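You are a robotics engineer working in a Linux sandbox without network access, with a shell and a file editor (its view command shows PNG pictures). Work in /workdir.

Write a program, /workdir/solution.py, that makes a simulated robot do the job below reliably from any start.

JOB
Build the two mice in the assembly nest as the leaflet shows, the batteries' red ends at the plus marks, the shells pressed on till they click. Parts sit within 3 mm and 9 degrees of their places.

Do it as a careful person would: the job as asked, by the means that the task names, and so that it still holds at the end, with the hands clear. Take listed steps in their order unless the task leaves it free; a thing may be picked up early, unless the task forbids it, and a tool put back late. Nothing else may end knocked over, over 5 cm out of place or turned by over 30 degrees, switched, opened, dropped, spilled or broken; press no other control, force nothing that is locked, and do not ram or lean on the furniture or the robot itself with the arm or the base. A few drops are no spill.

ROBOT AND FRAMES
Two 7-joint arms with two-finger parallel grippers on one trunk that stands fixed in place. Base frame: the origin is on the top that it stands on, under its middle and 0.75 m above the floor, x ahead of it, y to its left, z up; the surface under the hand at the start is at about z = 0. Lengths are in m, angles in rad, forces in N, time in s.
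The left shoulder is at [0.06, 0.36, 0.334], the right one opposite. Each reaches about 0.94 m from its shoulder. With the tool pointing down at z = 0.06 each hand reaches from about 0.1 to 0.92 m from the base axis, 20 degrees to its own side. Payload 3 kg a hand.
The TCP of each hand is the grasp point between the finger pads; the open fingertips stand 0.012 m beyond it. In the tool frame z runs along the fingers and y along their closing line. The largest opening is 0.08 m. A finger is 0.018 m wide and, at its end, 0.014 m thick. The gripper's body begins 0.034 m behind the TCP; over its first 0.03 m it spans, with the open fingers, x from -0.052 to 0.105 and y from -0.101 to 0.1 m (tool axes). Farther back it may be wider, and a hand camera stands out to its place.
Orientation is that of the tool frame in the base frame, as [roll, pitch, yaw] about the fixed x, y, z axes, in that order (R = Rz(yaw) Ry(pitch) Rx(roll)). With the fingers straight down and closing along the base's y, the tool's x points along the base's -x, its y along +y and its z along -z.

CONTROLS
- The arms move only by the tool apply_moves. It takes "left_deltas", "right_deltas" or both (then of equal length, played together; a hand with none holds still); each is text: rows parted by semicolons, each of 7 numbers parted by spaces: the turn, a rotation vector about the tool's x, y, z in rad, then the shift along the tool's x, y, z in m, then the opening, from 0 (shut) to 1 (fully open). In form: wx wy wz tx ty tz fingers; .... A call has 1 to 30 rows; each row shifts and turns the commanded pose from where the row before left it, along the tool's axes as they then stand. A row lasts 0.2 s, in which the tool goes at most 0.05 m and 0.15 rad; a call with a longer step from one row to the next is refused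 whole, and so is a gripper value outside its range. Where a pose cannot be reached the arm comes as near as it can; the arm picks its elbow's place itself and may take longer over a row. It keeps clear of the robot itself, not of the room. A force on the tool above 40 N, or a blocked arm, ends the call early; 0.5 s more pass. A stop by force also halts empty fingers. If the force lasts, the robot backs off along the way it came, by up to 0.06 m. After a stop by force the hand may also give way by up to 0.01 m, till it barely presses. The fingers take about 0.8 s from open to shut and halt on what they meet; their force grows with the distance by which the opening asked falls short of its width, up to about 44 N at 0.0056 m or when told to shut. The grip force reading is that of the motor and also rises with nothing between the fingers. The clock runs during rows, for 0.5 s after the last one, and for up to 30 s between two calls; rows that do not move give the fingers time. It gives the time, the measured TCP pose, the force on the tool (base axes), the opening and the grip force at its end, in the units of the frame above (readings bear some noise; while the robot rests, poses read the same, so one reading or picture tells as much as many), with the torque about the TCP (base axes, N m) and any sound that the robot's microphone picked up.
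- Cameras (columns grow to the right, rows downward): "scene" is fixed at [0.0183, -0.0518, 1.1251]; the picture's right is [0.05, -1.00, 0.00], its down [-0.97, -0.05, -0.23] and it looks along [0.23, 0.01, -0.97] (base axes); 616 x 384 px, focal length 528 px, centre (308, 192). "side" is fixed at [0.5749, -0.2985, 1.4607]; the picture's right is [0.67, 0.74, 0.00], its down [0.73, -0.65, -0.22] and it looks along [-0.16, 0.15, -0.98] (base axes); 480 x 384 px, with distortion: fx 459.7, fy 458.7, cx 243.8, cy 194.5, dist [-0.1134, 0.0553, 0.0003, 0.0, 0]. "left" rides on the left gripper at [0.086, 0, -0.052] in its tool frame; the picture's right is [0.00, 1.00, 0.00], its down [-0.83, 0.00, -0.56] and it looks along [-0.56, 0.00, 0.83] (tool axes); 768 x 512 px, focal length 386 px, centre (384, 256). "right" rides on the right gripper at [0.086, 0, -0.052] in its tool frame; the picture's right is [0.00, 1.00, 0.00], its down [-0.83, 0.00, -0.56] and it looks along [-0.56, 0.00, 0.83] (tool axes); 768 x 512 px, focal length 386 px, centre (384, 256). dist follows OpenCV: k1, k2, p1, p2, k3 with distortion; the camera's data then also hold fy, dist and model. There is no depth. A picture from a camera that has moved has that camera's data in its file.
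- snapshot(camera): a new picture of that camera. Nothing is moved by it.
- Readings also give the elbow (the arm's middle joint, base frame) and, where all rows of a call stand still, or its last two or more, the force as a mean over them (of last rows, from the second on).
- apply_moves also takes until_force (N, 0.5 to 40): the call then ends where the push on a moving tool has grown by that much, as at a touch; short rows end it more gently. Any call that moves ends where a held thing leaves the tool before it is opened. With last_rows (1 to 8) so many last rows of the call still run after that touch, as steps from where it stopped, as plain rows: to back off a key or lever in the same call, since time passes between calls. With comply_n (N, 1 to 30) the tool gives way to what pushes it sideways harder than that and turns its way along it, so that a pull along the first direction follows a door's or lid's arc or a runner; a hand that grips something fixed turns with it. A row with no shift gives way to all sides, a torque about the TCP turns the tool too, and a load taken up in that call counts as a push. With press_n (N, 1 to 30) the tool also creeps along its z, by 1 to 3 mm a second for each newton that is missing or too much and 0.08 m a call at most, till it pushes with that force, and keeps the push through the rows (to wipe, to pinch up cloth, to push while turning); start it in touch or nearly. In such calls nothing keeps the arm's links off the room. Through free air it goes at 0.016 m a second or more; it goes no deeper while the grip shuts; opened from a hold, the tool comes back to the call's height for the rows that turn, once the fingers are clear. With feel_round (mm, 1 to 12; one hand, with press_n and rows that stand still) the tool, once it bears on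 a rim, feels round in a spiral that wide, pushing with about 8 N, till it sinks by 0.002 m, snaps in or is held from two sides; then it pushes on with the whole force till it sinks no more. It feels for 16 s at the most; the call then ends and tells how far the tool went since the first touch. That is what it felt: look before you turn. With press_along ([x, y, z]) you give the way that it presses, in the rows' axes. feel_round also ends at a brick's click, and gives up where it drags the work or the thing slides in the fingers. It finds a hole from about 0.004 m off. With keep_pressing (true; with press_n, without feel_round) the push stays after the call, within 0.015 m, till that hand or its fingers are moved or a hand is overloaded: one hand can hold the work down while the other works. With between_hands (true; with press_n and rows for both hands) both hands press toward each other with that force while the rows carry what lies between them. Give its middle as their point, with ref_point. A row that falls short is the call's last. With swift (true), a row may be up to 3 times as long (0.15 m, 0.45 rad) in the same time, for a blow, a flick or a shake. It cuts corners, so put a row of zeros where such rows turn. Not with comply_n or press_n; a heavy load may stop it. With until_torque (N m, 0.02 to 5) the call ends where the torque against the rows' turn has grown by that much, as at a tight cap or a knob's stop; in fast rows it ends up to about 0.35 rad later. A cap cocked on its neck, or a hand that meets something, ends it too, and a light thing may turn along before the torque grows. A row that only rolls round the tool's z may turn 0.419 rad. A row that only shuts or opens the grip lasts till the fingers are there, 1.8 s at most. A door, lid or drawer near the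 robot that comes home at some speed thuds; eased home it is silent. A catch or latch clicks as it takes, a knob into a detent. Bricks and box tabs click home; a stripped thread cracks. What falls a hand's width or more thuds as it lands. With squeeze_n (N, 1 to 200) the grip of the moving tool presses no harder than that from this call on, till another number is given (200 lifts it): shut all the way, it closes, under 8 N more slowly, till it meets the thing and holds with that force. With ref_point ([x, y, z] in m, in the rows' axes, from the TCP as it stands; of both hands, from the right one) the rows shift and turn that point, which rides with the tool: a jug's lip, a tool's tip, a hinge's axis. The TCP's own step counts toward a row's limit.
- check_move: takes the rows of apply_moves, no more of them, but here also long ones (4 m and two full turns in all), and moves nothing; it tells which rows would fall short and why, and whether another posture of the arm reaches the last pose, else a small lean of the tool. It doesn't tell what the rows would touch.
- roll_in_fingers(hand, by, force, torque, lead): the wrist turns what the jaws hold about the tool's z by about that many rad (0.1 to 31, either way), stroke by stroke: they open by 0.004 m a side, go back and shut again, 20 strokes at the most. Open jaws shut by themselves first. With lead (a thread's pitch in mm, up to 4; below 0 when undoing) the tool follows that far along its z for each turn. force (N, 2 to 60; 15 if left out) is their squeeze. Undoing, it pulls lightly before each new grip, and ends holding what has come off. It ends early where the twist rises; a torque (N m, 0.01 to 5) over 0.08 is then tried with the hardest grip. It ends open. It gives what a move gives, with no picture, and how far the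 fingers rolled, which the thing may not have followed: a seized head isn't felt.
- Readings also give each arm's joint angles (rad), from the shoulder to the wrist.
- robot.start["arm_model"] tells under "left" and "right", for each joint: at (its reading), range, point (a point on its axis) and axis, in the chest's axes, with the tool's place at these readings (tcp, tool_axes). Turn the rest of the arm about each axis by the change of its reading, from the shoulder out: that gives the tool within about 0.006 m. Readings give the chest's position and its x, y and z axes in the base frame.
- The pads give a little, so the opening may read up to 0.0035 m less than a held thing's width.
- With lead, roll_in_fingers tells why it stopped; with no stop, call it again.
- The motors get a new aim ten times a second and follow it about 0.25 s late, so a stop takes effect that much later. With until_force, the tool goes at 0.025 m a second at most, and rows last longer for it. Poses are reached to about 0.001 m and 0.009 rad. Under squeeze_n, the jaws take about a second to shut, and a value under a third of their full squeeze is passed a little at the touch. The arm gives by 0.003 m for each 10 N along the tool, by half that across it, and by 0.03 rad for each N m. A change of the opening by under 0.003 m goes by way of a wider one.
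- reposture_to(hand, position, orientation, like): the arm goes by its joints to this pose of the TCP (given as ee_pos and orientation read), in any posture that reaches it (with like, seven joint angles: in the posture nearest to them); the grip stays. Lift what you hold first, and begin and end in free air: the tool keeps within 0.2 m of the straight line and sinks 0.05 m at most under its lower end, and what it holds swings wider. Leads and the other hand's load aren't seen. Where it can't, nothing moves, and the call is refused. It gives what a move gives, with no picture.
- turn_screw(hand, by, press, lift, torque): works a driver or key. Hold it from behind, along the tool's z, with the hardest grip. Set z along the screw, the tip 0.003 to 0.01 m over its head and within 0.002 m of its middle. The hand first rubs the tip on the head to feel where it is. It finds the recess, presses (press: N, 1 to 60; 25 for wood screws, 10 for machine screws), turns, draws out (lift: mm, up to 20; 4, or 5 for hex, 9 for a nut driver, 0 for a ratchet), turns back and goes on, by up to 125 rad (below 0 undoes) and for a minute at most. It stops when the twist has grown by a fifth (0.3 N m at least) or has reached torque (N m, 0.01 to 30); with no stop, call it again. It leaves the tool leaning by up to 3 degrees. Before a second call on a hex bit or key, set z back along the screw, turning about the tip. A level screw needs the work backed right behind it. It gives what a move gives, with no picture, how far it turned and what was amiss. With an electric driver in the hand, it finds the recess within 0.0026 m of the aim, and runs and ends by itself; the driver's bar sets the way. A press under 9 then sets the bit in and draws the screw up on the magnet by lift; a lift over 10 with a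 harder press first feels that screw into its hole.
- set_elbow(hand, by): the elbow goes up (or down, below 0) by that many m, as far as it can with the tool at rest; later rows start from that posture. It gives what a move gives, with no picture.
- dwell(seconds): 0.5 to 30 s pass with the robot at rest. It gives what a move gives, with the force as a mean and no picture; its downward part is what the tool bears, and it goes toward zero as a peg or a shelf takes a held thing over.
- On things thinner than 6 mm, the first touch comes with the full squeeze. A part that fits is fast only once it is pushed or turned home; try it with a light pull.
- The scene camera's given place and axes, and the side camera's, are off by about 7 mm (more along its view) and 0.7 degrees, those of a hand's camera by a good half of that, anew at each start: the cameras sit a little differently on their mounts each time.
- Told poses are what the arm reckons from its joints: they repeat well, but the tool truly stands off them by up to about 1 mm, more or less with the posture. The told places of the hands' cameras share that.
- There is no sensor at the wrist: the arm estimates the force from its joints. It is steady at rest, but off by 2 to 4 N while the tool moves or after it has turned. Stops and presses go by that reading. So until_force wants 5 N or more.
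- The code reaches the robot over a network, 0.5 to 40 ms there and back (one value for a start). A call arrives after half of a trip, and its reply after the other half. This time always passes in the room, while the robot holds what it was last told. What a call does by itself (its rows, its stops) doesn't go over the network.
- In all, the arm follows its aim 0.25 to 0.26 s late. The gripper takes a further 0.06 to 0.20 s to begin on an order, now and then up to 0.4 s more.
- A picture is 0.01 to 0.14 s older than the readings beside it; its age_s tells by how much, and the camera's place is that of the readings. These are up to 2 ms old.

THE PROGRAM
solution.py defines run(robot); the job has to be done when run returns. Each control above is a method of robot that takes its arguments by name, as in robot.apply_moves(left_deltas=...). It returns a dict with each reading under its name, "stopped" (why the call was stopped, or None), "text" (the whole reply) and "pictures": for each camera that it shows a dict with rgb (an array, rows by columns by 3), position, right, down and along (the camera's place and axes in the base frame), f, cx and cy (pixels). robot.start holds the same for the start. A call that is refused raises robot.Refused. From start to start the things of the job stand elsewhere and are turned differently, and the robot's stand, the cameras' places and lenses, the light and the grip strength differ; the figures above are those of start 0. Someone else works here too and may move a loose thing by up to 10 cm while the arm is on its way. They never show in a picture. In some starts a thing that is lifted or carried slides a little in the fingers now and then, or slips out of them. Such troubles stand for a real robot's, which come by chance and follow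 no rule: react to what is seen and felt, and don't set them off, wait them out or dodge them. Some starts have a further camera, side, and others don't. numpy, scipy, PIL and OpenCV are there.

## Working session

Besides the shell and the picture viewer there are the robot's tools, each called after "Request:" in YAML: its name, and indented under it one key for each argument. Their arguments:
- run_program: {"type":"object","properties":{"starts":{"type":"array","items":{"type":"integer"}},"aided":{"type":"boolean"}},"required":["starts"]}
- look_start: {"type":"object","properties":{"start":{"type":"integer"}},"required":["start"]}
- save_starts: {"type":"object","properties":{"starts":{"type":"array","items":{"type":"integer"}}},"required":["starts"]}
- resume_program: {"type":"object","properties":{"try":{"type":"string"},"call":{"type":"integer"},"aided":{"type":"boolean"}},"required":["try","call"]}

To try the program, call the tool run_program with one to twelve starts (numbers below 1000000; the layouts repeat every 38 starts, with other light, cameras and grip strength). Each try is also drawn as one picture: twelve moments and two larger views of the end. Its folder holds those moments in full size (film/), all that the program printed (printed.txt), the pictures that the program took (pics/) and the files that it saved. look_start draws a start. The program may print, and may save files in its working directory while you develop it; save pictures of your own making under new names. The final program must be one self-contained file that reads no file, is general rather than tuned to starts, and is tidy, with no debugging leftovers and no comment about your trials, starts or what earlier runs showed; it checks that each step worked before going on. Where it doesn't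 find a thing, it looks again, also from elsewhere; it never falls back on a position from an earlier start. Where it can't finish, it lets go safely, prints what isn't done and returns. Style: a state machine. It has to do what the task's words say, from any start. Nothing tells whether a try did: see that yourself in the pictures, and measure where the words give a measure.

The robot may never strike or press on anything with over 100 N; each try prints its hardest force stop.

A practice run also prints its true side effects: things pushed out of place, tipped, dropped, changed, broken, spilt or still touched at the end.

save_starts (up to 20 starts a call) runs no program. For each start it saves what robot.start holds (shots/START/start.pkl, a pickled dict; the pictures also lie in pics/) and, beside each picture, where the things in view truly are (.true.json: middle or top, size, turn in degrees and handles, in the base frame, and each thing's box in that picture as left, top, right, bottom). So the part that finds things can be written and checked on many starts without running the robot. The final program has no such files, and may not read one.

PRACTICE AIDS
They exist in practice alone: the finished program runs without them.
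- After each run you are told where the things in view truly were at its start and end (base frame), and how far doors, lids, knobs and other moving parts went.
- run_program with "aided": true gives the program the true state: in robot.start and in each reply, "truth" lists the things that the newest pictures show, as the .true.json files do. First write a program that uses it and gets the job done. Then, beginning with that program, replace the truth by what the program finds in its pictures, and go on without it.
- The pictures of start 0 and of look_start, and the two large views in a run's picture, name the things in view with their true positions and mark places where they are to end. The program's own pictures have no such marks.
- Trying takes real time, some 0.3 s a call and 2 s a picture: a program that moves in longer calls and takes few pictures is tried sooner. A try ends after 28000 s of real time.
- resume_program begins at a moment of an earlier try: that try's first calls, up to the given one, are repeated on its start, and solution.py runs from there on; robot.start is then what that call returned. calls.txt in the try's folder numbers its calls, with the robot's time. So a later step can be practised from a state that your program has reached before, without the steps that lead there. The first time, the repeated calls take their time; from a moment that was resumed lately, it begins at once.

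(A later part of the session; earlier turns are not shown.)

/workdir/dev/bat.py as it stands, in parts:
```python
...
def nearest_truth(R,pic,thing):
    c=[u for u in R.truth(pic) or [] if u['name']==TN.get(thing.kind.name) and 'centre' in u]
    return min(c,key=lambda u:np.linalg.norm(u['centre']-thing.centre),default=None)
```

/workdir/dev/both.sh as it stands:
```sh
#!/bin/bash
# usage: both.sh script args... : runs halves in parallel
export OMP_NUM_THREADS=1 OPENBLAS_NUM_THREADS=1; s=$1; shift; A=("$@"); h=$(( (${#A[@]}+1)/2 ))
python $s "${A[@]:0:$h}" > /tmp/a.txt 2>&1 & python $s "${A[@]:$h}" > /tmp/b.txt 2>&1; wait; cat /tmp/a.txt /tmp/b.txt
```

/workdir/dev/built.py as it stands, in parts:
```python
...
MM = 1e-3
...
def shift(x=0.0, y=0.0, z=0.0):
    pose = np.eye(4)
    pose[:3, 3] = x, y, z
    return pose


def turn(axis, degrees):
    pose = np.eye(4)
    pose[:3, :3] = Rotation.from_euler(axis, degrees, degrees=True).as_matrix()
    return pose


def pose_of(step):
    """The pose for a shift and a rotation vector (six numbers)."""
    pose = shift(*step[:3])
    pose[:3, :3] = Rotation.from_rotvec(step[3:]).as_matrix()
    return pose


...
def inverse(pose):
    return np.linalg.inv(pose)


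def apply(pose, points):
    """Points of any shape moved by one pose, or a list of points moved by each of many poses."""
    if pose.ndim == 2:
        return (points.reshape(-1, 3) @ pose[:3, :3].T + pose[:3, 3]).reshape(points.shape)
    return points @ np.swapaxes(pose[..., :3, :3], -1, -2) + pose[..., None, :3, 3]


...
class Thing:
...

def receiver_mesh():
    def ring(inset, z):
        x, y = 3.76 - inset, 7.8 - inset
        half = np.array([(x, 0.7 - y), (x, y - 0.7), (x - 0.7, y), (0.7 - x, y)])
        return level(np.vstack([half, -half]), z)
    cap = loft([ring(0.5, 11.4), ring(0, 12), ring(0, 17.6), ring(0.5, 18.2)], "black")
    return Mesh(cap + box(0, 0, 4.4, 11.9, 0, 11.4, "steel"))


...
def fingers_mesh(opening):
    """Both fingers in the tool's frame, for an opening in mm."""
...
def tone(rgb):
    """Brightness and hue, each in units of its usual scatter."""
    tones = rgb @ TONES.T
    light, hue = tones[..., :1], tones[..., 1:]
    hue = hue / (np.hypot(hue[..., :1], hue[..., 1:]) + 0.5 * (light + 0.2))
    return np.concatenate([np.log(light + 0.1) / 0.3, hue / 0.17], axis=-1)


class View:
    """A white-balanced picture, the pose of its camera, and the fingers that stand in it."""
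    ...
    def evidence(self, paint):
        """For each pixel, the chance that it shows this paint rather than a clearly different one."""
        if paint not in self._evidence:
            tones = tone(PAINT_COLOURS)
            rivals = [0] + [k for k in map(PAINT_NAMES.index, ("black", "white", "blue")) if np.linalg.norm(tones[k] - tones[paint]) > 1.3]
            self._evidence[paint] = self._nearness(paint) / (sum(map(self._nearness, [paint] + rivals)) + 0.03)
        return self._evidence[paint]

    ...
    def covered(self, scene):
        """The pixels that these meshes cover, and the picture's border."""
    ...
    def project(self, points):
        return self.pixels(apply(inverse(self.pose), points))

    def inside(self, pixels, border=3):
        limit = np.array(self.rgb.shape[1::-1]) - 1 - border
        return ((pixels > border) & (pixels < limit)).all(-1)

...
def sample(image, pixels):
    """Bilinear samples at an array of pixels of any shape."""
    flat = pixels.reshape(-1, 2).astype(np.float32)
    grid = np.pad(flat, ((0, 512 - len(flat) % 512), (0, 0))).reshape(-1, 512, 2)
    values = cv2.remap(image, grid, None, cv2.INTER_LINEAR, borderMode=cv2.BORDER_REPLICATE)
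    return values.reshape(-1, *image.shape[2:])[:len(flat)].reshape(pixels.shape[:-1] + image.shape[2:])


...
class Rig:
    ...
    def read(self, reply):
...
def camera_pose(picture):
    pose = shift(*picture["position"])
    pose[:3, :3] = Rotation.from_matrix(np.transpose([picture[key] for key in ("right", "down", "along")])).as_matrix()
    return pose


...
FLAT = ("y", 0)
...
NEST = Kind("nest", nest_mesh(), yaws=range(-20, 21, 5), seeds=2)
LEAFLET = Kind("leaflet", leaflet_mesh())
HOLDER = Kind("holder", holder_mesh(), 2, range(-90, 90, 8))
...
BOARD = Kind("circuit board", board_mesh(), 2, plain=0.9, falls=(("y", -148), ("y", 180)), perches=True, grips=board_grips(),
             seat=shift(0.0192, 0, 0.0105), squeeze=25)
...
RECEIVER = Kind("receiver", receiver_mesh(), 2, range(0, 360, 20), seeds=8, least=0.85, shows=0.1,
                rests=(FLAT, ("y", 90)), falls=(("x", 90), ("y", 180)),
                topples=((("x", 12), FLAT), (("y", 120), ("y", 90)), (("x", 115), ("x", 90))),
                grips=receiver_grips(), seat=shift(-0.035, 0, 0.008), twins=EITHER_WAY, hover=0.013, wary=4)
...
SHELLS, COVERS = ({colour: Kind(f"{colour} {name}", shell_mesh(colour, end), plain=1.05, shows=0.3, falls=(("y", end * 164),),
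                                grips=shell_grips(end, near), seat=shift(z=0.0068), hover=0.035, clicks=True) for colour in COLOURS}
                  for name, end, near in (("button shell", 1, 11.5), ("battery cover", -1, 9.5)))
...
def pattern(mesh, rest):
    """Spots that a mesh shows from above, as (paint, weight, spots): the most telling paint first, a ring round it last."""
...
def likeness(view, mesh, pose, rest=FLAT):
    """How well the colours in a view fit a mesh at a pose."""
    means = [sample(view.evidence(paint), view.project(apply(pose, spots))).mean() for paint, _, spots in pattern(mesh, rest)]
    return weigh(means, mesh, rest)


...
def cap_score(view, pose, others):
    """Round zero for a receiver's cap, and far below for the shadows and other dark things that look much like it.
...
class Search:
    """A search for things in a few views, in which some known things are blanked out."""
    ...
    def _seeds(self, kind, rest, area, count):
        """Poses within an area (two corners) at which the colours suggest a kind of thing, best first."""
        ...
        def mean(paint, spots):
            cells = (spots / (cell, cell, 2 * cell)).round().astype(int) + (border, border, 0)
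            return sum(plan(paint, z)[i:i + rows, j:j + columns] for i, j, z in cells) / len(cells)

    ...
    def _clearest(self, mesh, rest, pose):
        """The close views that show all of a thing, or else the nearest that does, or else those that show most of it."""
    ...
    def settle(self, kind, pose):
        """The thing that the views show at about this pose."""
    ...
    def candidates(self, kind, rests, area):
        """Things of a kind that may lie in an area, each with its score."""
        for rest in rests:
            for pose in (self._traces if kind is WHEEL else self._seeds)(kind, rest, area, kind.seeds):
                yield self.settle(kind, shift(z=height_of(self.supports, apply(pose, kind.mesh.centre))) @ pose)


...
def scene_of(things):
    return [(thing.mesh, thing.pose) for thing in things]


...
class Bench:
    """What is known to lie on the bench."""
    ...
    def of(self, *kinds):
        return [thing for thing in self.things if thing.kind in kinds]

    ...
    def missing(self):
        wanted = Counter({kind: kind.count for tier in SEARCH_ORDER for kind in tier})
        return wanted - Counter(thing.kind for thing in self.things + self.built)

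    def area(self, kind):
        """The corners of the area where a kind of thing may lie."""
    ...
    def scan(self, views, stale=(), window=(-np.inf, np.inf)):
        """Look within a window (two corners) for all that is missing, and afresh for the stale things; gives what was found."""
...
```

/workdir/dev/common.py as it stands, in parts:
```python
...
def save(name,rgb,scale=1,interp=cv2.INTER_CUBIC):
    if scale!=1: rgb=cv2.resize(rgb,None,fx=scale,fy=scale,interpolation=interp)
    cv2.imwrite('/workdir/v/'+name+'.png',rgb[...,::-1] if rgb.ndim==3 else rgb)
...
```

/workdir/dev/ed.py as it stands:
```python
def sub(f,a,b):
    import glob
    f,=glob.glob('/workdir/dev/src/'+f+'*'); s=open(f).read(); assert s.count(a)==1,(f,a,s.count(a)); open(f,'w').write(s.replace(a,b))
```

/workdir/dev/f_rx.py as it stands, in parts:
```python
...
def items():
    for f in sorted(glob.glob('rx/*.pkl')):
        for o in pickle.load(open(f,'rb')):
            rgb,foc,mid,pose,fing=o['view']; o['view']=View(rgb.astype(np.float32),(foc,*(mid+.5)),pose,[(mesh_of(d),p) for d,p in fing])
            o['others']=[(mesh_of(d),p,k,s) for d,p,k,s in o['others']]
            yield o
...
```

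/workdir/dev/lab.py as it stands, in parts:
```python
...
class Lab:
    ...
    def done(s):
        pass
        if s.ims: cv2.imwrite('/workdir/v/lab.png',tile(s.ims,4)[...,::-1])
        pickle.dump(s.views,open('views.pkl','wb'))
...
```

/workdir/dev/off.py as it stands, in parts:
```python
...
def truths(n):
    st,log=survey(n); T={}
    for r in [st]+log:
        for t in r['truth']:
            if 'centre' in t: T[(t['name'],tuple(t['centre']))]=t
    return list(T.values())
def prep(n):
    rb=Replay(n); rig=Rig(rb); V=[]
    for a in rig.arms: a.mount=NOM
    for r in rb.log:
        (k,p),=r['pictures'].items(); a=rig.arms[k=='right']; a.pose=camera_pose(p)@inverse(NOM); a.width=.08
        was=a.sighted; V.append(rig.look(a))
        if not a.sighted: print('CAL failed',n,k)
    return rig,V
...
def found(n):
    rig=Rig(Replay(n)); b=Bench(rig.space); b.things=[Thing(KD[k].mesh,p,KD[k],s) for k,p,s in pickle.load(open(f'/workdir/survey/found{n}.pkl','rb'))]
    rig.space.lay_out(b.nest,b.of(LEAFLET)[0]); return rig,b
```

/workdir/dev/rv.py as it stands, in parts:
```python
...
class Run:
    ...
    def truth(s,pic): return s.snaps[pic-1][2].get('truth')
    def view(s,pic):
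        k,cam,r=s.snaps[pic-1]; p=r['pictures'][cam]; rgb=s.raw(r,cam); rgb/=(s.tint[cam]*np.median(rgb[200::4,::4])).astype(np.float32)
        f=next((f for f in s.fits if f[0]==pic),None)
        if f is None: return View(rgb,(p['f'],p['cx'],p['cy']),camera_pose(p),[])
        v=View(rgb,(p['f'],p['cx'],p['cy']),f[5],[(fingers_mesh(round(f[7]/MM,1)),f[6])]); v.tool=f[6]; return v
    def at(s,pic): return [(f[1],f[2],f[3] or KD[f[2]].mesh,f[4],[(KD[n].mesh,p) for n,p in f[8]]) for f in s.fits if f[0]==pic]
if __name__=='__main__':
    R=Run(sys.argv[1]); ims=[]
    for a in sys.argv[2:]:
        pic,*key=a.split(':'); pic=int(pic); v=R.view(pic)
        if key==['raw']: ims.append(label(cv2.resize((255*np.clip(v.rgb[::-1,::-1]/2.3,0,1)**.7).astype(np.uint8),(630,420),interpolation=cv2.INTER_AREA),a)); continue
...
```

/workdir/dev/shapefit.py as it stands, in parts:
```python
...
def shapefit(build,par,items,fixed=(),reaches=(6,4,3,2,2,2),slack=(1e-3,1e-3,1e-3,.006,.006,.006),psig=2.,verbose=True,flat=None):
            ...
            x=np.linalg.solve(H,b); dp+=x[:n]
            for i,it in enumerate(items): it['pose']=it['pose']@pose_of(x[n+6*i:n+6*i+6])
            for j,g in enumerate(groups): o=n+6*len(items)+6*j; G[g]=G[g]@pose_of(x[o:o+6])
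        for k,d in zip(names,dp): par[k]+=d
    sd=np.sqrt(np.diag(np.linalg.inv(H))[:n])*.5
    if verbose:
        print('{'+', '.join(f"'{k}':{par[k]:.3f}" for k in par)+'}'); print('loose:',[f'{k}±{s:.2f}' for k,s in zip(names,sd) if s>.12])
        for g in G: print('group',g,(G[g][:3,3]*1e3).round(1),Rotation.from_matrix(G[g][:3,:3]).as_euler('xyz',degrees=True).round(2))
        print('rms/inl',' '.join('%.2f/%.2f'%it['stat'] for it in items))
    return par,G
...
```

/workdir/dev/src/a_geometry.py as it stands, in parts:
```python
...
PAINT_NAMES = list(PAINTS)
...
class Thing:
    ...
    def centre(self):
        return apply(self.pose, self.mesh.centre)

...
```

```bash
cd /workdir/dev; sed -n 84,93p src/a_geometry.py; cat > t_rx2.py <<'E'
from rv import *
R=Run(sys.argv[1]); n=int(sys.argv[1].split(',')[1])%38
rig,b=found(n); views=[R.view(k) for k in range(1,7)]
# mounts as the program had them
b.things=[t for t in b.things if t.kind is not RECEIVER]
s=Search(views,rig.space.stands+b.things,[])
T=[u for u in R.truth(3) if 'receiver' in u['name']]
for rest in RECEIVER.rests:
    for p in s._seeds(RECEIVER,rest,b.area(RECEIVER),8):
        t=s.settle(RECEIVER,p); d=min(np.linalg.norm(u['centre'][:2]-t.centre[:2]) for u in T)
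        print(rest,(t.centre*1e3).round(),'%.2f'%t.score,'d%.0f'%(d*1e3), ['%.2f/%.2f'%(likeness(v,t.mesh,t.pose,rest),cap_score(v,t.pose,[])) for v in s._clearest(t.mesh,rest,t.pose)])
for k in (2,3):
    v=views[k]; p=v.project(np.array([[.108,-.102,.017]]))[0].round().astype(int); print(v.rgb[p[1]-1:p[1]+2,p[0]-1:p[0]+2].mean((0,1)), v.evidence(PAINT_NAMES.index('black'))[p[1]-1:p[1]+2,p[0]-1:p[0]+2].mean(), np.median(v.rgb[p[1]-25:p[1]+25,p[0]-25:p[0]+25],(0,1)))
E
python t_rx2.py 30,67
```

```text
PAINTS = {  # colours in proportion to the table's
    "table": (1.0, 1.0, 1.0), "white": (1.55, 1.56, 1.72), "blue": (0.58, 0.92, 1.62),
    "green": (0.32, 0.66, 0.45), "red": (1.6, 0.5, 0.44), "lens": (0.68, 0.3, 0.3),
    "black": (0.42, 0.44, 0.49), "hole": (0.3, 0.31, 0.35), "cream": (1.6, 1.6, 1.55),
    "gold": (1.2, 1.05, 0.72), "steel": (1.35, 1.35, 1.38), "plate": (1.2, 1.25, 1.34),
    "slate": (0.58, 0.62, 0.72), "tyre": (1.15, 1.17, 1.27), "cell": (0.41, 0.68, 1.44),
    "rubber": (0.7, 0.72, 0.78), "finger": (2.2, 2.3, 2.5), "paper": (1.6, 1.63, 1.7),
}
PAINT_NAMES = list(PAINTS)
PAINT_COLOURS = np.array(list(PAINTS.values()))
('y', 0) [326. 304.   9.] 1.88 d9 ['0.84/0.15']
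('y', 0) [325. 304.   9.] 1.89 d9 ['0.85/0.15']
('y', 0) [ 218. -187.    9.] 0.27 d139 ['0.51/-0.52']
('y', 0) [ 213. -186.    9.] 0.21 d135 ['0.42/-0.42']
('y', 0) [ 223. -186.    9.] 0.50 d142 ['0.49/-0.17']
('y', 0) [ 219. -192.    9.] 0.64 d143 ['0.44/-0.27', '0.46/-0.56']
('y', 0) [ 221. -186.    9.] 0.18 d141 ['0.42/-0.53']
('y', 0) [ 221. -187.    9.] 0.36 d141 ['0.60/-0.50']
('y', 0) [ 349. -177.    9.] 0.68 d252 ['0.62/-0.32']
('y', 0) [ 349. -180.    9.] 0.59 d253 ['0.62/-0.27', '0.48/-0.30']
('y', 0) [ 350. -174.    9.] 0.38 d253 ['0.35/-0.48', '0.53/-0.35']
('y', 0) [ 350. -179.    9.] 0.34 d253 ['0.48/-0.36']
('y', 0) [ 316. -181.    9.] 0.32 d223 ['0.54/-0.45', '0.09/-0.53']
('y', 0) [ 313. -181.    9.] 0.43 d220 ['0.59/-0.36']
('y', 0) [ 312. -181.    9.] 0.34 d219 ['0.45/-0.33', '0.15/-0.54']
('y', 0) [ 322. -177.    9.] 0.74 d227 ['0.62/-0.43']
('y', 0) [ 308. -185.    9.] 0.63 d217 ['0.63/-0.35']
('y', 0) [ 206. -186.    9.] 0.32 d129 ['0.39/-0.30']
('y', 0) [ 207. -185.    9.] 0.35 d129 ['0.47/-0.38']
('y', 0) [ 210. -182.    9.] 0.16 d129 ['0.37/-0.42']
('y', 0) [ 207. -183.    9.] 0.29 d128 ['0.44/-0.41', '0.32/-0.45']
('y', 0) [ 201. -181.    9.] 0.43 d123 ['0.46/-0.38']
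('y', 0) [208. 241.   9.] 0.06 d124 ['0.44/-0.45']
('y', 0) [214. 238.   9.] 0.14 d121 ['0.43/-0.39']
('y', 0) [212. 243.   9.] 0.33 d120 ['0.56/-0.25']
('y', 0) [208. 240.   9.] 0.11 d124 ['0.48/-0.45']
('y', 0) [211. 241.   9.] 0.08 d121 ['0.44/-0.44']
('y', 0) [212. 241.   9.] -0.02 d120 ['0.37/-0.46']
('y', 0) [ 357. -175.    9.] 0.41 d260 ['0.56/-0.32']
('y', 0) [ 356. -172.    9.] 0.32 d258 ['0.56/-0.41']
('y', 0) [ 354. -176.    9.] 0.53 d257 ['0.70/-0.36']
('y', 0) [ 353. -180.    9.] 0.50 d257 ['0.53/-0.26', '0.15/-0.56']
('y', 0) [ 356. -172.    9.] 0.15 d257 ['0.47/-0.49']
('y', 0) [ 339. -177.    9.] 0.84 d243 ['0.69/-0.26']
('y', 0) [ 339. -177.    9.] 0.72 d243 ['0.58/-0.26']
('y', 0) [ 343. -175.    9.] 0.44 d246 ['0.35/-0.47', '0.63/-0.40']
('y', 0) [ 341. -172.    9.] 0.10 d244 ['0.22/-0.52', '0.46/-0.53']
('y', 0) [ 338. -177.    9.] 0.38 d242 ['0.48/-0.35']
('y', 0) [ 343. -180.    9.] 0.38 d248 ['0.53/-0.34', '0.09/-0.56']
('y', 90) [ 106. -106.    4.] 1.00 d5 ['0.42/0.05']
('y', 90) [104. -95.   4.] 1.00 d8 ['0.42/0.02']
('y', 90) [329. 299.   4.] 1.16 d11 ['0.50/0.15']
('y', 90) [320. 308.   4.] 1.19 d10 ['0.49/0.15']
('y', 90) [324. 302.   4.] 0.20 d7 ['0.28/-0.35']
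('y', 90) [323. 303.   4.] 0.15 d7 ['0.21/-0.32']
('y', 90) [473. 264.   4.] 0.19 d159 ['0.43/-0.39', '0.31/-0.53']
('y', 90) [476. 267.   4.] 0.15 d162 ['0.37/-0.37', '0.34/-0.46']
('y', 90) [281. 220.   4.] -0.03 d86 ['0.18/-0.48']
('y', 90) [ 514. -229.    4.] 0.57 d425 ['0.48/-0.25', '0.45/-0.29']
('y', 90) [ 503. -226.    4.] 0.44 d414 ['0.32/-0.16']
('y', 90) [ 511. -231.    4.] 0.15 d423 ['0.35/-0.40', '0.27/-0.38']
('y', 90) [281. 155.   4.] -0.04 d148 ['0.16/-0.44']
('y', 90) [274. 164.   4.] 0.14 d141 ['0.10/-0.31', '0.11/-0.27']
('y', 90) [282. 206.   4.] 0.04 d99 ['0.15/-0.42']
('y', 90) [275. 207.   4.] 0.14 d101 ['0.07/-0.32', '0.12/-0.27']
('y', 90) [ 514. -216.    4.] 0.58 d422 ['0.47/-0.35', '0.47/-0.23']
('y', 90) [ 503. -214.    4.] 0.42 d411 ['0.33/-0.20']
[0.51 0.53 0.61] 0.8104003 [1.01 1.01 1.03]
[0.43 0.44 0.49] 0.8860538 [0.96 0.95 0.93]
```

```bash
cd /workdir/dev; python - <<'E'
from rv import *
R=Run('30,67'); views=[R.view(k) for k in range(1,7)]
rig,b0=found(29); b=Bench(rig.space); b.scan(views)
for t in b.things: print(t.kind.name,(t.centre*1e3).round(),'%.2f'%t.score)
v=views[3]; im=(255*np.clip(v.rgb/2.3,0,1)**.7).astype(np.uint8)
cov=v.covered(v.fingers+scene_of(rig.space.stands+b.things))
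ev=(v.evidence(PAINT_NAMES.index('black'))*255).astype(np.uint8); ev=np.dstack([ev,ev,ev]); ev[cov]=(80,0,0)
save('rv',np.hstack([im,ev]))
print([f[5][:3,3] for f in R.fits[:1]], [v.pose[:3,3] for v in views], [len(v.fingers) for v in views])
E
```

```text
nest [364. -60.  14.] 1.30
leaflet [630. -95. 133.] 0.96
holder [ 209. -279.   14.] 1.40
holder [237. 157.  14.] 1.29
circuit board [440. -38.  16.] 1.20
circuit board [197. -24.   9.] 1.08
white battery cover [447. 272.  15.] 1.58
blue battery cover [ 427. -423.   15.] 1.56
white base [434. 135.   8.] 1.47
blue base [ 437. -272.    8.] 1.33
blue button shell [ 329. -209.   15.] 1.32
white button shell [527. 257.  15.] 1.13
wheel [236. 154.  26.] 1.10
wheel [ 209. -280.   26.] 0.93
battery [195. 238.   9.] 1.34
battery [ 614. -387.    5.] 1.31
receiver [325. 304.   9.] 1.89
[array([ 0.36, -0.06,  0.24])] [array([0.36, 0.55, 0.43]), array([0.38, 0.3 , 0.44]), array([0.34, 0.08, 0.44]), array([ 0.33, -0.13,  0.43]), array([ 0.38, -0.34,  0.42]), array([ 0.38, -0.39,  0.42])] [0, 0, 0, 0, 0, 0]
```

View /workdir/v/rv.png

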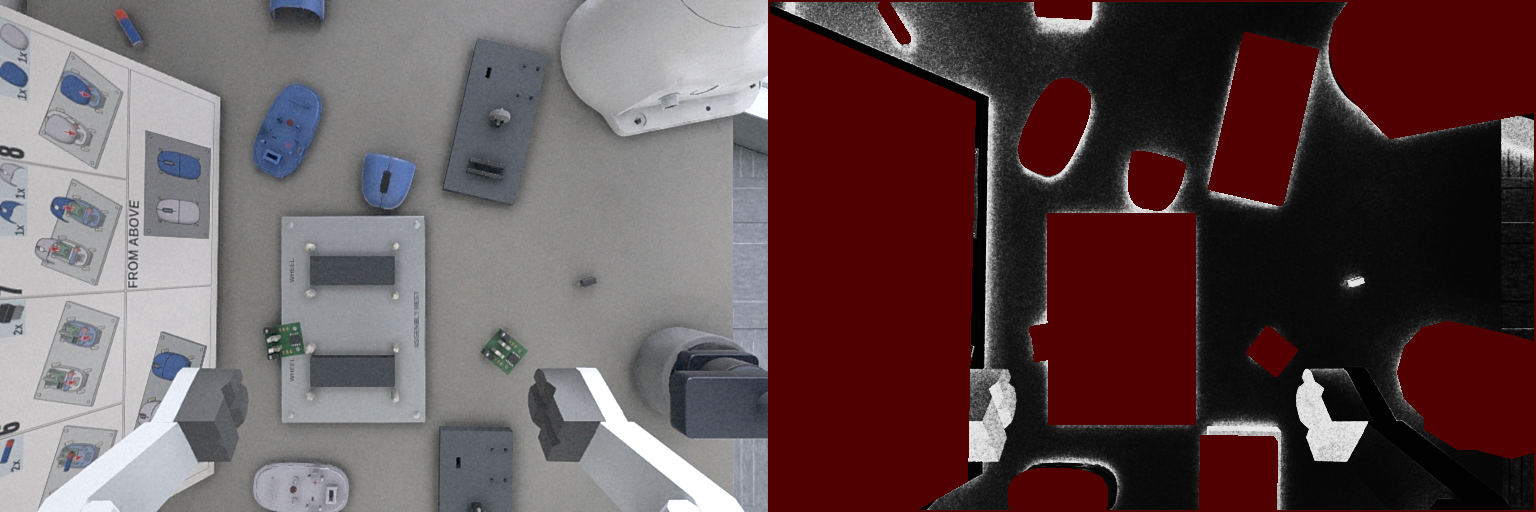

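```bash
cd /workdir/dev; python - <<'E'
s=open('rv.py').read()
old="        if f is None: return View(rgb,(p['f'],p['cx'],p['cy']),camera_pose(p),[])\n"
new="""        if f is None:
            tool=lambda r:shift(*r[cam+'_ee_pos'])@pose_of(np.r_[0,0,0,Rotation.from_euler('xyz',r[cam+'_orientation']).as_rotvec()])
            last=lambda k:next(c[2] for c in s.calls[k::-1] if c[0]!='snapshot' and not isinstance(c[2],str))
            g=next((f for f in s.fits if s.snaps[f[0]-1][1]==cam),None); q=last(k)
            pose=tool(q)@inverse(g[6])@g[5] if g else camera_pose(p)
            v=View(rgb,(p['f'],p['cx'],p['cy']),pose,[(fingers_mesh(round(q[cam+'_width']/MM,1)),tool(q))]); v.tool=tool(q); return v
"""
assert old in s; open('rv.py','w').write(s.replace(old,new))
E
cat > t_scan.py <<'E'
"""t_scan.py run,start ... : re-scan the recorded survey, report what is off"""
from bat import *
for a in sys.argv[1:]:
    R=Run(a); views=[R.view(k) for k in range(1,7)]; rig,_=found(int(a.split(',')[1])%38); b=Bench(rig.space); b.scan(views); out=[]
    for t in b.things:
        c=[nearest_truth(R,k,t) for k in range(1,7)]; c=[u for u in c if u]
        d=min([np.linalg.norm(u['centre'][:2]-t.centre[:2]) for u in c],default=0)
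        if d>.007 or t.kind is RECEIVER or t.score<t.kind.least+.2: out.append('%s %.2f d%.0f'%(t.kind.name,t.score,d*1e3))
    print(a,len(b.things),'; '.join(out),[k.name for k in b.missing()],flush=True)
E
./both.sh t_scan.py 30,67 30,61 30,38 30,54 30,56 30,57 30,60 30,63 30,64 30,65 30,69 30,73
```

```text
30,67 18 receiver 1.89 d3; receiver 0.99 d10 []
30,61 18 receiver 1.63 d1; receiver 1.42 d1 []
30,38 18 receiver 1.79 d1; receiver 1.79 d2 []
30,54 18 receiver 1.75 d1; receiver 1.56 d2 []
30,56 18 blue battery cover 1.48 d189; blue button shell 1.18 d190; receiver 1.80 d1; receiver 1.68 d1 []
30,57 18 receiver 1.56 d1; receiver 1.53 d1 []
30,60 18 receiver 1.73 d1; receiver 1.72 d1 []
30,63 18 receiver 1.71 d1; receiver 1.47 d0 []
30,64 18 receiver 1.75 d0; receiver 1.72 d1 []
30,65 18 receiver 1.70 d0; receiver 1.63 d1 []
30,69 18 receiver 1.76 d0; receiver 1.70 d1 []
30,73 18 receiver 1.79 d2; receiver 1.71 d1 []
```

```bash
cd /workdir/dev; grep "things" ../runs/030_start56/trace.txt | cut -c1-500; grep "found.*blue b[ua]" ../runs/030_start56/trace.txt | cut -c1-200; python - <<'E'
from bat import *
R=Run('30,56'); views=[R.view(k) for k in range(1,7)]; rig,_=found(56%38); b=Bench(rig.space); b.scan(views)
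print([(u['name'],u['centre'],u['tilt']) for u in R.truth(5) if 'blue b' in u['name']])
keep=[t for t in b.things if t.kind in (NEST,LEAFLET,HOLDER,BOARD)]
s=Search(views,rig.space.stands+keep,[])
for k in (SHELLS['blue'],COVERS['blue']):
    for t in s.candidates(k,k.rests,b.area(k)): print(k.name,(t.centre*1e3).round(),'%.2f'%t.score)
E
```

```text
   things nest 0.82; leaflet 1.36; holder 1.35; holder 1.11; circuit board 1.25; circuit board 1.17; white battery cover 1.63; white button shell 1.53; blue base 1.48; blue battery cover 1.48; white base 1.41; blue button shell 1.18; wheel 1.11; wheel 1.01; battery 1.34; receiver 1.69; receiver 1.57; battery 1.44
   found blue base 1.54 pic 17
   found blue button shell 0.98 pic 66
   found blue battery cover 1.53; blue button shell 1.20 pic 69
   found blue button shell 1.47 pic 70
   found blue battery cover 1.35 pic 80
   found blue battery cover 1.60 pic 84
[('blue button shell', [0.43, -0.247, 0.015], 0), ('blue battery cover', [0.592, -0.344, 0.015], 0)]
blue button shell [ 598. -339.   15.] 0.92
blue button shell [ 594. -344.   15.] 1.18
blue button shell [ 594. -337.   15.] 0.89
blue button shell [ 589. -336.   15.] 1.08
blue button shell [ 582. -337.   15.] 0.77
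blue button shell [ 430. -247.   15.] 1.47
blue button shell [ 423. -248.   15.] 0.99
blue button shell [ 428. -243.   15.] 0.96
blue button shell [ 425. -246.   15.] 1.08
blue button shell [ 431. -246.   15.] 0.91
blue button shell [ 432. -125.   15.] 0.92
blue button shell [ 434. -123.   15.] 0.83
blue button shell [ 435. -124.   15.] 0.88
blue button shell [ 421. -124.   15.] 0.79
blue button shell [ 410. -129.   15.] 0.72
blue button shell [ 383. -132.   15.] 0.86
blue button shell [ 382. -130.   15.] 0.95
blue button shell [ 382. -130.   15.] 0.85
blue button shell [ 381. -131.   15.] 0.79
blue button shell [ 387. -132.   15.] 0.74
blue battery cover [ 584. -337.   15.] 1.09
blue battery cover [ 594. -344.   15.] 1.40
blue battery cover [ 594. -340.   15.] 0.95
blue battery cover [ 588. -337.   15.] 1.26
blue battery cover [ 592. -333.   15.] 0.97
blue battery cover [ 430. -248.   15.] 1.48
blue battery cover [ 427. -248.   15.] 1.07
blue battery cover [ 428. -245.   15.] 0.93
blue battery cover [ 424. -247.   15.] 1.22
blue battery cover [ 427. -245.   15.] 0.94
blue battery cover [ 425. -123.   15.] 1.18
blue battery cover [ 426. -126.   15.] 1.09
blue battery cover [ 434. -122.   15.] 0.90
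blue battery cover [ 424. -125.   15.] 1.01
blue battery cover [ 381. -129.   15.] 0.86
blue battery cover [ 385. -130.   15.] 1.10
blue battery cover [ 383. -130.   15.] 1.34
blue battery cover [ 381. -130.   15.] 0.80
blue battery cover [ 386. -129.   15.] 0.89
blue battery cover [ 384. -128.   15.] 0.83
```

```bash
cd /workdir/dev; grep -n "def shell_mesh" -A32 src/b_models.py; sed -n 110,244p src/c_vision.py
```

```text
70:def shell_mesh(paint, end):
71-    """The button shell (end 1) or the battery cover (end -1), drawn about the middle of the whole mouse."""
72-    def height(x, y):
73-        u = x / LENGTH
74-        out = (abs(u) ** 3 + np.abs(y / BREADTH / (1 - TAPER * u)) ** 3) ** (1 / 3)
75-        return 7 + (23.4 - 2.35 * u - 4.9 * u * u) * np.maximum(1 - out ** 2.29, 0) ** 0.369
76-
77-    def half_width(x):
78-        return BREADTH * (1 - TAPER * x / LENGTH) * (1 - abs(x / LENGTH) ** 3) ** (1 / 3)
79-
80-    def flank(x, slot):
81-        """One side of a cross-section, from the rim up to a slot of this half width."""
82-        y = slot + (half_width(x) - slot) * np.array([1, 1, 0.993, 0.972, 0.935, 0.88, 0.8, 0.69, 0.55, 0.38, 0.2, 0])
83-        return np.c_[np.full(len(y), x), y, np.r_[0, 7, height(x, y[2:])]]
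84-
85-    def wall(sections):
86-        rings = [np.vstack([section, section[::-1] * (0.97, 0.945, 0.947)]) for section in sections]
87-        return loft([(rings[0] + rings[0][::-1]) / 2] + rings, paint, capped=False)
88-
89-    if end < 0:
90-        flanks = [flank(-x, 0) for x in (0.3, 8, 16, 23, 29, 35, 40, 44.2, 47.3, 49.7, 51.5, 52.5, 53, LENGTH - 1e-9)]
91-        return Mesh(wall([np.vstack([side * (1, -1, 1), side[-2::-1]]) for side in flanks]))
92-    places = (1.7, 9, 16.1, 18.2, 25, 31.5, 38.3, 40.4, 44.2, 47.3, 49.7, 51.5, 52.5, 53.08)
93-    flanks = [flank(x, 4.47 if 18 < x < 39 else 0.55) for x in places]
94-    return Mesh(wall(flanks) + wall([side[::-1] * (1, -1, 1) for side in flanks]) + box(4.2, 0, 5, 19.5, 26.5, 28.5, paint))
95-
96-
97-def nest_mesh():
98-    solids = loft([level(oblong(0, 0, 159.8 - cut, 229.6 - cut), z) for cut, z in ((0, 0), (0, 7), (2, 8))], "plate")
99-    for y in (-55, 55):
100-        solids += box(0, y, 91.8, 31.7, 8, 19.6, "black")
101-        for x, out in itertools.product((45.8, -45.6), (-1, 1)):
102-            solids += lathe(x, y + out * (25 if x > 0 else 26.5), [(3.9, 8), (3.9, 24.6), (1.8, 27.8)], "cream", 10)
            ahead = np.roll(spokes, -1, axis=1)
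            hit = (spokes[..., 0] * ahead[..., 1] <= spokes[..., 1] * ahead[..., 0]).all(1)
            ray, face = ray[hit], face[hit]
            z = offset[face] / np.minimum((normals[face] * rays[ray]).sum(1), -1e-9)
            order = np.argsort(-z)
            order = order[z[order] < depth[ray[order]]]
            ray, face = ray[order], face[order]
            depth[ray], owner[ray], paint[ray] = z[order], index, mesh.paint[face]
            shaded = PAINT_COLOURS[mesh.paint[face]] * (0.66 + 0.34 * mesh.normals[face] @ pose[2, :3])[:, None]
            sheen = GLOSS * (1 + dot(normals[face], unit(rays[ray])))[:, None] ** 3     # at a grazing angle it mirrors the table
            colour[ray] = shaded + sheen * (shaded.mean(1, keepdims=True) - shaded)
        return depth, colour, paint, owner


def sample(image, pixels):
    """Bilinear samples at an array of pixels of any shape."""
    flat = pixels.reshape(-1, 2).astype(np.float32)
    grid = np.pad(flat, ((0, 512 - len(flat) % 512), (0, 0))).reshape(-1, 512, 2)
    values = cv2.remap(image, grid, None, cv2.INTER_LINEAR, borderMode=cv2.BORDER_REPLICATE)
    return values.reshape(-1, *image.shape[2:])[:len(flat)].reshape(pixels.shape[:-1] + image.shape[2:])


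def contrast(a, b):
    """The step in brightness and hue from colour a to colour b, in proportion to their brightness."""
    return (b - a) @ TONES.T / ((a + b) @ TONES[:1].T / 2 + 0.2)


class Edges:
    """Points on a mesh's visible edges, and how well the picture shows each edge at offsets across it."""

    def __init__(self, view, mesh, pose, others, reach):
        relative = inverse(view.pose) @ pose
        local = apply(relative, mesh.points)
        facing = dot(mesh.normals @ relative[:3, :3].T, local[mesh.faces[:, 0]]) < 0
        one, other = facing[mesh.flanks]
        edges = mesh.edges[((one != other) | (mesh.crease & one)) & (local[mesh.edges, 2].min(1) > 0.01)]
        span = np.diff(view.pixels(local)[edges], axis=1)[:, 0]
        length = np.linalg.norm(span, axis=1)
        ends = np.cumsum(length)
        spacing = max(1.5, length.sum() / 900)
        along = np.arange(spacing / 2, length.sum(), spacing)
        which = np.searchsorted(ends, along)
        share = 1 - (ends[which] - along) / length[which]
        spots = (local[edges[which]] * np.c_[1 - share, share][..., None]).sum(1)
        inside = view.inside(view.pixels(spots))
        spots, across = spots[inside], unit(span[which[inside]][:, ::-1] * (1, -1))
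        keep, step, doubt, outward = self._expect(view, spots, across, [(mesh, pose)] + others)
        spots, across, step, self.outward = spots[keep], across[keep], step[keep], outward[keep]
        self.pixels, self.points, self.across = view.pixels(spots), apply(view.pose, spots), across
        self.worth = np.minimum(np.linalg.norm(step, axis=1), 0.5) * spacing
        flat = across * view.focal / spots[:, 2:]
        self.slopes = np.c_[flat, -dot(flat, spots[:, :2]) / spots[:, 2]] @ view.pose[:3, :3].T  # pixels across per metre
        self.offsets, self.strength = self._scan(view, across, step, doubt[keep], reach)

    @staticmethod
    def _expect(view, spots, across, scene):
        """Which spots are in sight, the step in tone across each, and how much a reversed step should count, and the way out of the mesh."""
        probes = view.pixels(spots) + np.array([0, -0.9, 0.9])[:, None, None] * across
        depth, colour, paint, owner = (values.reshape(3, len(spots), *values.shape[1:])
                                       for values in view.cast(probes.reshape(-1, 2), scene))
        step, doubt = contrast(colour[1], colour[2]), np.where(paint[1] == paint[2], 0.6, 0.15)
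        doubt[np.linalg.norm(step, axis=1) < UNSURE] = 0.8
        faint = np.linalg.norm(step, axis=1) < FAINT
        step[faint], doubt[faint] = (FAINT, 0, 0), 1
        outline = (owner[1] != owner[2]) | (np.abs(np.minimum(depth[1], 9) - np.minimum(depth[2], 9)) > 3 * MM)
        own = (owner[1:] == 0) & (paint[1:] > 0)
        return (depth[0] > spots[:, 2] - 0.4 * MM) & own.any(0) & (outline | ~faint), step, doubt, 1.0 * own[0] - own[1]

    def _scan(self, view, across, step, doubt, reach):
        """Cameras blur hue more than brightness, so steps in hue are taken over a longer stretch."""
        offsets = np.arange(-reach - 3, reach + 3.1, 0.5)
        lines = self.pixels[:, None] + offsets[:, None] * across[:, None]
        sideways = 0.7 * across[:, None, ::-1] * (1, -1)
        profile = (sample(view.rgb, lines + sideways) + sample(view.rgb, lines - sideways)) / 2 @ TONES.T
        at = {k: profile[:, 5 + k:len(offsets) - 5 + k] for k in range(-5, 6)}
        seen = (at[5] + at[3] - at[-3] - at[-5]) * 0.55
        seen[..., 0] = (at[2] + at[1] - at[-1] - at[-2])[..., 0] * 0.6
        score = dot(seen, unit(step)[:, None])
        trust = np.where(score > 0, 1, doubt[:, None]) * np.abs(score / (np.linalg.norm(seen, axis=-1) + 1e-6)) ** 3
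        before, here, after = np.abs([score[:, :-2], score[:, 1:-1], score[:, 2:]])
        peak = (here > before) & (here >= after)
        size = here / (at[0][:, 1:-1, 0] + 0.2) / (0.45 * np.linalg.norm(step, axis=1)[:, None])
        return (offsets[6:-6] + peak * 0.25 * (before - after) / np.minimum(before + after - 2 * here, -1e-9),
                peak * trust[:, 1:-1] * np.minimum(size, 1) ** 2)


def nearest_edges(offsets, strength, moved_by, width):
    """For edge points moved by so many pixels: the way to the best edge in the picture, and its weight."""
    errors = offsets - moved_by[:, None]
    weights = strength / (1 + (errors / width) ** 2) ** 2
    best = np.arange(len(errors)), weights.argmax(1)
    return errors[best], weights[best]


def best_step(rows, strength, worth, stiffness, drift, reach):
    """The step that lays most edge points on edges, out of many random ones; rows turn a step into pixels."""
    width = max(reach / 5, 0.8)
    shifts = np.arange(-int(4 * width), int(4 * width) + 1)
    soft = ndimage.grey_dilation(np.log(strength + 1e-6), structure=-np.log(1 + (shifts[None] / 2 / width) ** 2), mode="nearest")
    soft = np.pad(np.exp(soft) * worth[:, None] * width / 8, ((0, 0), (1, 1))).astype(np.float32)
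    scatter = np.linalg.cholesky(np.linalg.inv(np.diag(stiffness) + rows.T @ rows / len(rows) / (reach / 2.5) ** 2)).T
    random, best = np.random.default_rng(0), np.zeros((1, 7))
    for scale in (1, 0.5, 0.3, 0.15):
        steps = np.vstack([best, random.choice(best, 40 * reach) + scale * random.normal(size=(40 * reach, 7)) @ scatter])
        cells = np.clip((steps @ rows.T + reach) * 2 + 1.5, 0, soft.shape[1] - 1).astype(int)
        gain = soft[np.arange(len(rows)), cells].sum(1) - (steps + drift) ** 2 @ stiffness / 2
        best = steps[np.argsort(-gain)[:10]]
    return best[0]


def fit(mesh, pose, views, others, slack, reaches=(8, 3, 2), axes=np.eye(3), home=None):
    """Move a mesh until its edges lie on those in the views; gives its pose and the share of its edges that show.

    slack holds the expected errors of home (the given pose by default): three shifts in mm and three turns
    in degrees about the mesh's middle, along the axes. Each round looks so many pixels to either side.
    """
    home = pose if home is None else home
    stiffness = 1 / np.r_[np.array(slack) * np.repeat([MM, DEG], 3), HALO] ** 2
    for reach in reaches:
        found = [Edges(view, mesh, pose, others + view.fingers, reach) for view in views]
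        points, slopes, outward, worth, offsets, strength = (np.concatenate([getattr(edges, name) for edges in found]) for name in (
            "points", "slopes", "outward", "worth", "offsets", "strength"))
        if len(points) < 10:
            return pose, 0.0
        centre = apply(pose, mesh.centre)
        rows = np.c_[slopes @ axes, np.cross(points - centre, slopes) @ axes, outward]
        drift = np.r_[(centre - apply(home, mesh.centre)) @ axes, step_of(pose @ inverse(home))[3:] @ axes, 0]
        step = best_step(rows, strength, worth, stiffness, drift, reach) if reach > 2 else np.zeros(7)
        for width in np.array([2, 1.4, 1, 1]) * max(reach / 5, 0.8):
            errors, weights = nearest_edges(offsets, strength, rows @ step, width)
            weights *= worth / 4 / width
            normal = np.diag(stiffness) + rows.T @ (rows * weights[:, None])
            step = step + np.linalg.solve(normal, rows.T @ (weights * errors) - stiffness * (drift + step))
        pose = about(centre, pose_of((step[:6].reshape(2, 3) @ axes.T).ravel())) @ pose
    return pose, nearest_edges(offsets, strength, rows @ step, 2.0)[1] @ worth / worth.sum()
```

```bash
cd /workdir/dev; cat > t_slot.py <<'E'
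from bat import *
def slot(view,pose,end):
    spots=np.array([[(end*x,y,z) for x in (23,26,29,32,35)] for y,z in ((0,26),(-10,25),(10,25))])*MM
    m,a,b=np.median(tone(sample(view.rgb,view.project(apply(pose,spots)))),axis=1)
    return np.linalg.norm(m-(a+b)/2), min(np.linalg.norm(m-a),np.linalg.norm(m-b))
out={}
for a in sys.argv[1:]:
    if ',' in a:
        R=Run(a)
        for f in R.fits:
            if 'found' in f[1] and ('shell' in f[2] or 'cover' in f[2]) and f[4][2,2]>.9:
                t=Thing(KD[f[2]].mesh,f[4],KD[f[2]]); c=[u for u in R.truth(f[0]) if ('shell' in u['name'] or 'cover' in u['name']) and np.linalg.norm(u['centre']-t.centre)<.005]
                if c: out.setdefault('close '+c[0]['name'],[]).append(slot(R.view(f[0]),f[4],1 if 'shell' in f[2] else -1))
    else:
        n=int(a); rig,views=prep(n); _,b=found(n); s=Search(views,rig.space.stands,[])
        for t in b.of(*SHELLS.values(),*COVERS.values()):
            c=[u for u in truths(n) if ('shell' in u['name'] or 'cover' in u['name']) and np.linalg.norm(u['centre']-t.centre)<.01]
            if c:
                if c[0]['name']!=t.kind.name: print('swapped',n,t.kind.name)
                out.setdefault('far '+c[0]['name'],[]).append(slot(s._clearest(t.mesh,FLAT,t.pose)[0],t.pose,1 if 'shell' in t.kind.name else -1))
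for k,v in sorted(out.items()):
    v=np.sort(np.array(v),axis=0); print(k,len(v),'mean-side',v[[0,1,2,len(v)//2,-3,-2,-1],0],'min-side',v[[0,1,2,len(v)//2,-3,-2,-1],1])
E
OMP_NUM_THREADS=1 python t_slot.py $(seq 0 37) > /tmp/a.txt 2>&1 & OMP_NUM_THREADS=1 python t_slot.py $(ls -d ../runs/029* ../runs/030* | sed 's/.*runs\/0//; s/_start/,/') > /tmp/b.txt 2>&1; wait; cat /tmp/a.txt /tmp/b.txt
```

```text
far blue battery cover 37 mean-side [0.02 0.03 0.03 0.05 0.16 0.29 0.34] min-side [0.01 0.02 0.03 0.12 0.2  0.24 0.26]
far blue button shell 38 mean-side [3.71 3.76 3.82 4.66 5.55 5.59 5.82] min-side [3.46 3.66 3.69 4.47 5.45 5.47 5.78]
far white battery cover 37 mean-side [0.01 0.01 0.01 0.03 0.11 0.12 0.14] min-side [0.02 0.03 0.04 0.09 0.15 0.16 0.17]
far white button shell 38 mean-side [3.73 3.91 4.13 5.19 6.05 6.09 6.11] min-side [3.62 3.89 4.08 4.97 5.78 5.95 6.01]
close blue battery cover 47 mean-side [0.01 0.02 0.02 0.07 0.25 0.25 0.48] min-side [0.01 0.02 0.04 0.12 0.27 0.33 0.45]
close blue button shell 76 mean-side [2.7  2.95 3.04 4.07 5.76 5.83 6.48] min-side [2.7  2.85 2.97 3.84 5.48 5.54 5.87]
close white battery cover 41 mean-side [0.01 0.01 0.01 0.05 0.09 0.09 0.11] min-side [0.03 0.05 0.06 0.12 0.2  0.21 0.23]
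close white button shell 61 mean-side [2.44 2.73 3.25 4.03 5.14 5.5  5.58] min-side [2.38 2.61 3.1  3.91 5.06 5.36 5.49]
```

```bash
cd /workdir/dev; cat > t_slot2.py <<'E'
from bat import *
exec(open('t_slot.py').read().split('out={}')[0])
out={}
for a in sys.argv[1:]:
    R=Run(a); done=set()
    for f in R.fits:
        if 'found' in f[1] and f[2] not in('x',):
            v=None
            for u in R.truth(f[0]):
                if 'button shell' in u['name'] and u['centre'][2]>.04 and (f[0],u['name']) not in done:
                    done.add((f[0],u['name'])); v=v or R.view(f[0]); m=KD[u['name']].mesh
                    pose=shift(*u['centre'])@turn('z',u['yaw']+90)@shift(*-m.centre)
                    if np.linalg.norm(v.pose[:3,3]-u['centre'])<.27 and v.inside(v.project(np.array([u['centre']])),30).all() and not v.covered(v.fingers)[tuple(v.project(np.array([u['centre']]))[0].astype(int)[::-1])]: out.setdefault(u['name'],[]).append(slot(v,pose,1)[0])
for k,v in out.items(): print(k,np.sort(v))
E
python t_slot2.py $(ls -d ../runs/029* ../runs/030* | sed 's/.*runs\/0//; s/_start/,/')
```

```text
(no output)
```

```bash
cd /workdir/dev; sed -i "s/if 'found' in f\[1\] and f\[2\] not in('x',):/if 'check' in f[1] or 'found' in f[1]:/" t_slot2.py; python t_slot2.py $(ls -d ../runs/029* ../runs/030* | sed 's/.*runs\/0//; s/_start/,/')
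```

```text
blue button shell [0.78 0.9  1.26 1.29 1.36 1.43 1.45 1.45 1.48 1.49 1.52 1.55 1.62 1.65 1.71 1.71 1.72 1.72 1.77 1.8  1.81 1.83 1.9  1.95 1.96 2.01 2.08 2.13 2.19 2.28 2.34 2.38 2.44 2.5  2.55 2.55 2.56 2.6  2.6
 2.62 2.63 2.66 2.69 2.7  2.71 2.72 2.72 2.75 2.75 2.76 2.77 2.79 2.81 2.82 2.82 2.83 2.83 2.85 2.85 2.86 2.88 2.95 3.02 3.11]
white button shell [0.91 0.94 1.01 1.03 1.04 1.06 1.07 1.08 1.09 1.1  1.11 1.14 1.16 1.16 1.16 1.17 1.18 1.18 1.18 1.18 1.18 1.19 1.2  1.2  1.21 1.21 1.22 1.22 1.23 1.23 1.24 1.24 1.24 1.24 1.24 1.24 1.25 1.27 1.27
 1.27 1.29 1.3  1.31 1.33 1.33 1.35 1.35 1.37 1.42 1.42 1.43 1.45 1.45 1.46 1.51 1.55 1.59 1.67 1.72 1.94 2.21]
```

```bash
cd /workdir/dev; cat > e1.py <<'E'
from ed import sub
sub('h_','''class Search:
''','''def slot_score(view, pose, end):
    """Zero for a button shell (end 1) that shows the wheel's slot and for a battery cover (end -1) that doesn't, else below."""
    spots = np.array([[(end * x, y, 25.5) for x in range(23, 36, 3)] for y in (0, -10, 10)]) * MM
    middle, *sides = np.median(tone(sample(view.rgb, view.project(apply(pose, spots)))), axis=1)
    slotted = np.clip((np.linalg.norm(middle - np.mean(sides, axis=0)) - 0.35) / 0.6, 0, 1)
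    return -0.35 * (1 - slotted if end > 0 else slotted)


def tell_tale(kind, view, pose, others):
    """The score for what sets a kind of thing apart from its look-alikes."""
    if kind is RECEIVER:
        return cap_score(view, pose, others)
    return slot_score(view, pose, 1 if kind in SHELLS.values() else -1) if kind.clicks and pose[2, 2] > 0.7 else 0


class Search:
''')
sub('h_','likeness(view, mesh, found, rest) + (kind is RECEIVER and cap_score(view, found, others))','likeness(view, mesh, found, rest) + tell_tale(kind, view, found, others)')
E
python e1.py; cat > t_rx2.py <<'E'
from bat import *
R=Run(sys.argv[1]); n=int(sys.argv[1].split(',')[1])%38
rig,_=found(n); views=[R.view(k) for k in range(1,7)]; b=Bench(rig.space); b.scan(views)
b.things=[t for t in b.things if t.kind is not RECEIVER]
s=Search(views,rig.space.stands+b.things,[])
T=[u for u in R.truth(3) if 'receiver' in u['name']]
import inspect
sc=[]
_w=S.weigh
def w(m,mesh,rest):
    r=_w(m,mesh,rest); sc.append((r,m)); return r
S.weigh=w
seeds=s._seeds(RECEIVER,FLAT,b.area(RECEIVER),30); A=np.array([r for r,_ in sc]); low=b.area(RECEIVER)[0]
for p in [p[:2,3] for p in seeds[::4]]+[u['centre'][:2] for u in T]:
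    i,j=((p-low)/.002).round().astype(int); W=A[:,i-3:i+4,j-3:j+4]; k,a,c=np.unravel_index(W.argmax(),W.shape); print((np.array(p)*1e3).round(),'%.2f'%W.max(),[round(float(m[i-3+a,j-3+c]),2) for m in sc[k][1]])
print([(PAINT_NAMES[p],w,len(q)) for p,w,q in pattern(RECEIVER.mesh,FLAT)])
E
python t_rx2.py 30,67
```

```text
[ 344. -178.] 0.73 [0.81, 0.13]
[322. 300.] 0.71 [0.75, 0.07]
[ 352. -182.] 0.73 [0.8, 0.13]
[ 352. -182.] 0.73 [0.8, 0.13]
[ 350. -186.] 0.70 [0.83, 0.21]
[ 316. -178.] 0.64 [0.72, 0.13]
[ 312. -176.] 0.64 [0.72, 0.13]
[ 592. -376.] 0.62 [0.75, 0.22]
[ 600. -392.] 0.58 [0.72, 0.23]
[ 336. -180.] 0.73 [0.81, 0.13]
[ 508. -178.] 0.55 [0.69, 0.23]
[ 508. -186.] 0.54 [0.68, 0.23]
[ 506. -276.] 0.54 [0.68, 0.24]
[ 434. -388.] 0.54 [0.68, 0.24]
[ 110. -102.] 0.54 [0.6, 0.1]
[ 508. -148.] 0.53 [0.67, 0.22]
[ 506. -262.] 0.53 [0.67, 0.24]
[206. 242.] 0.52 [0.6, 0.14]
[ 312. -186.] 0.63 [0.72, 0.15]
[ 508. -144.] 0.52 [0.66, 0.23]
[ 506. -202.] 0.51 [0.65, 0.24]
[ 514. -308.] 0.54 [0.66, 0.21]
[ 508. -126.] 0.52 [0.66, 0.23]
[ 506. -238.] 0.50 [0.63, 0.22]
[318. 298.] 0.71 [0.75, 0.07]
[ 108. -102.] 0.54 [0.6, 0.1]
[('black', np.float64(1.0), 52), ('black', -0.6, 32)]
```

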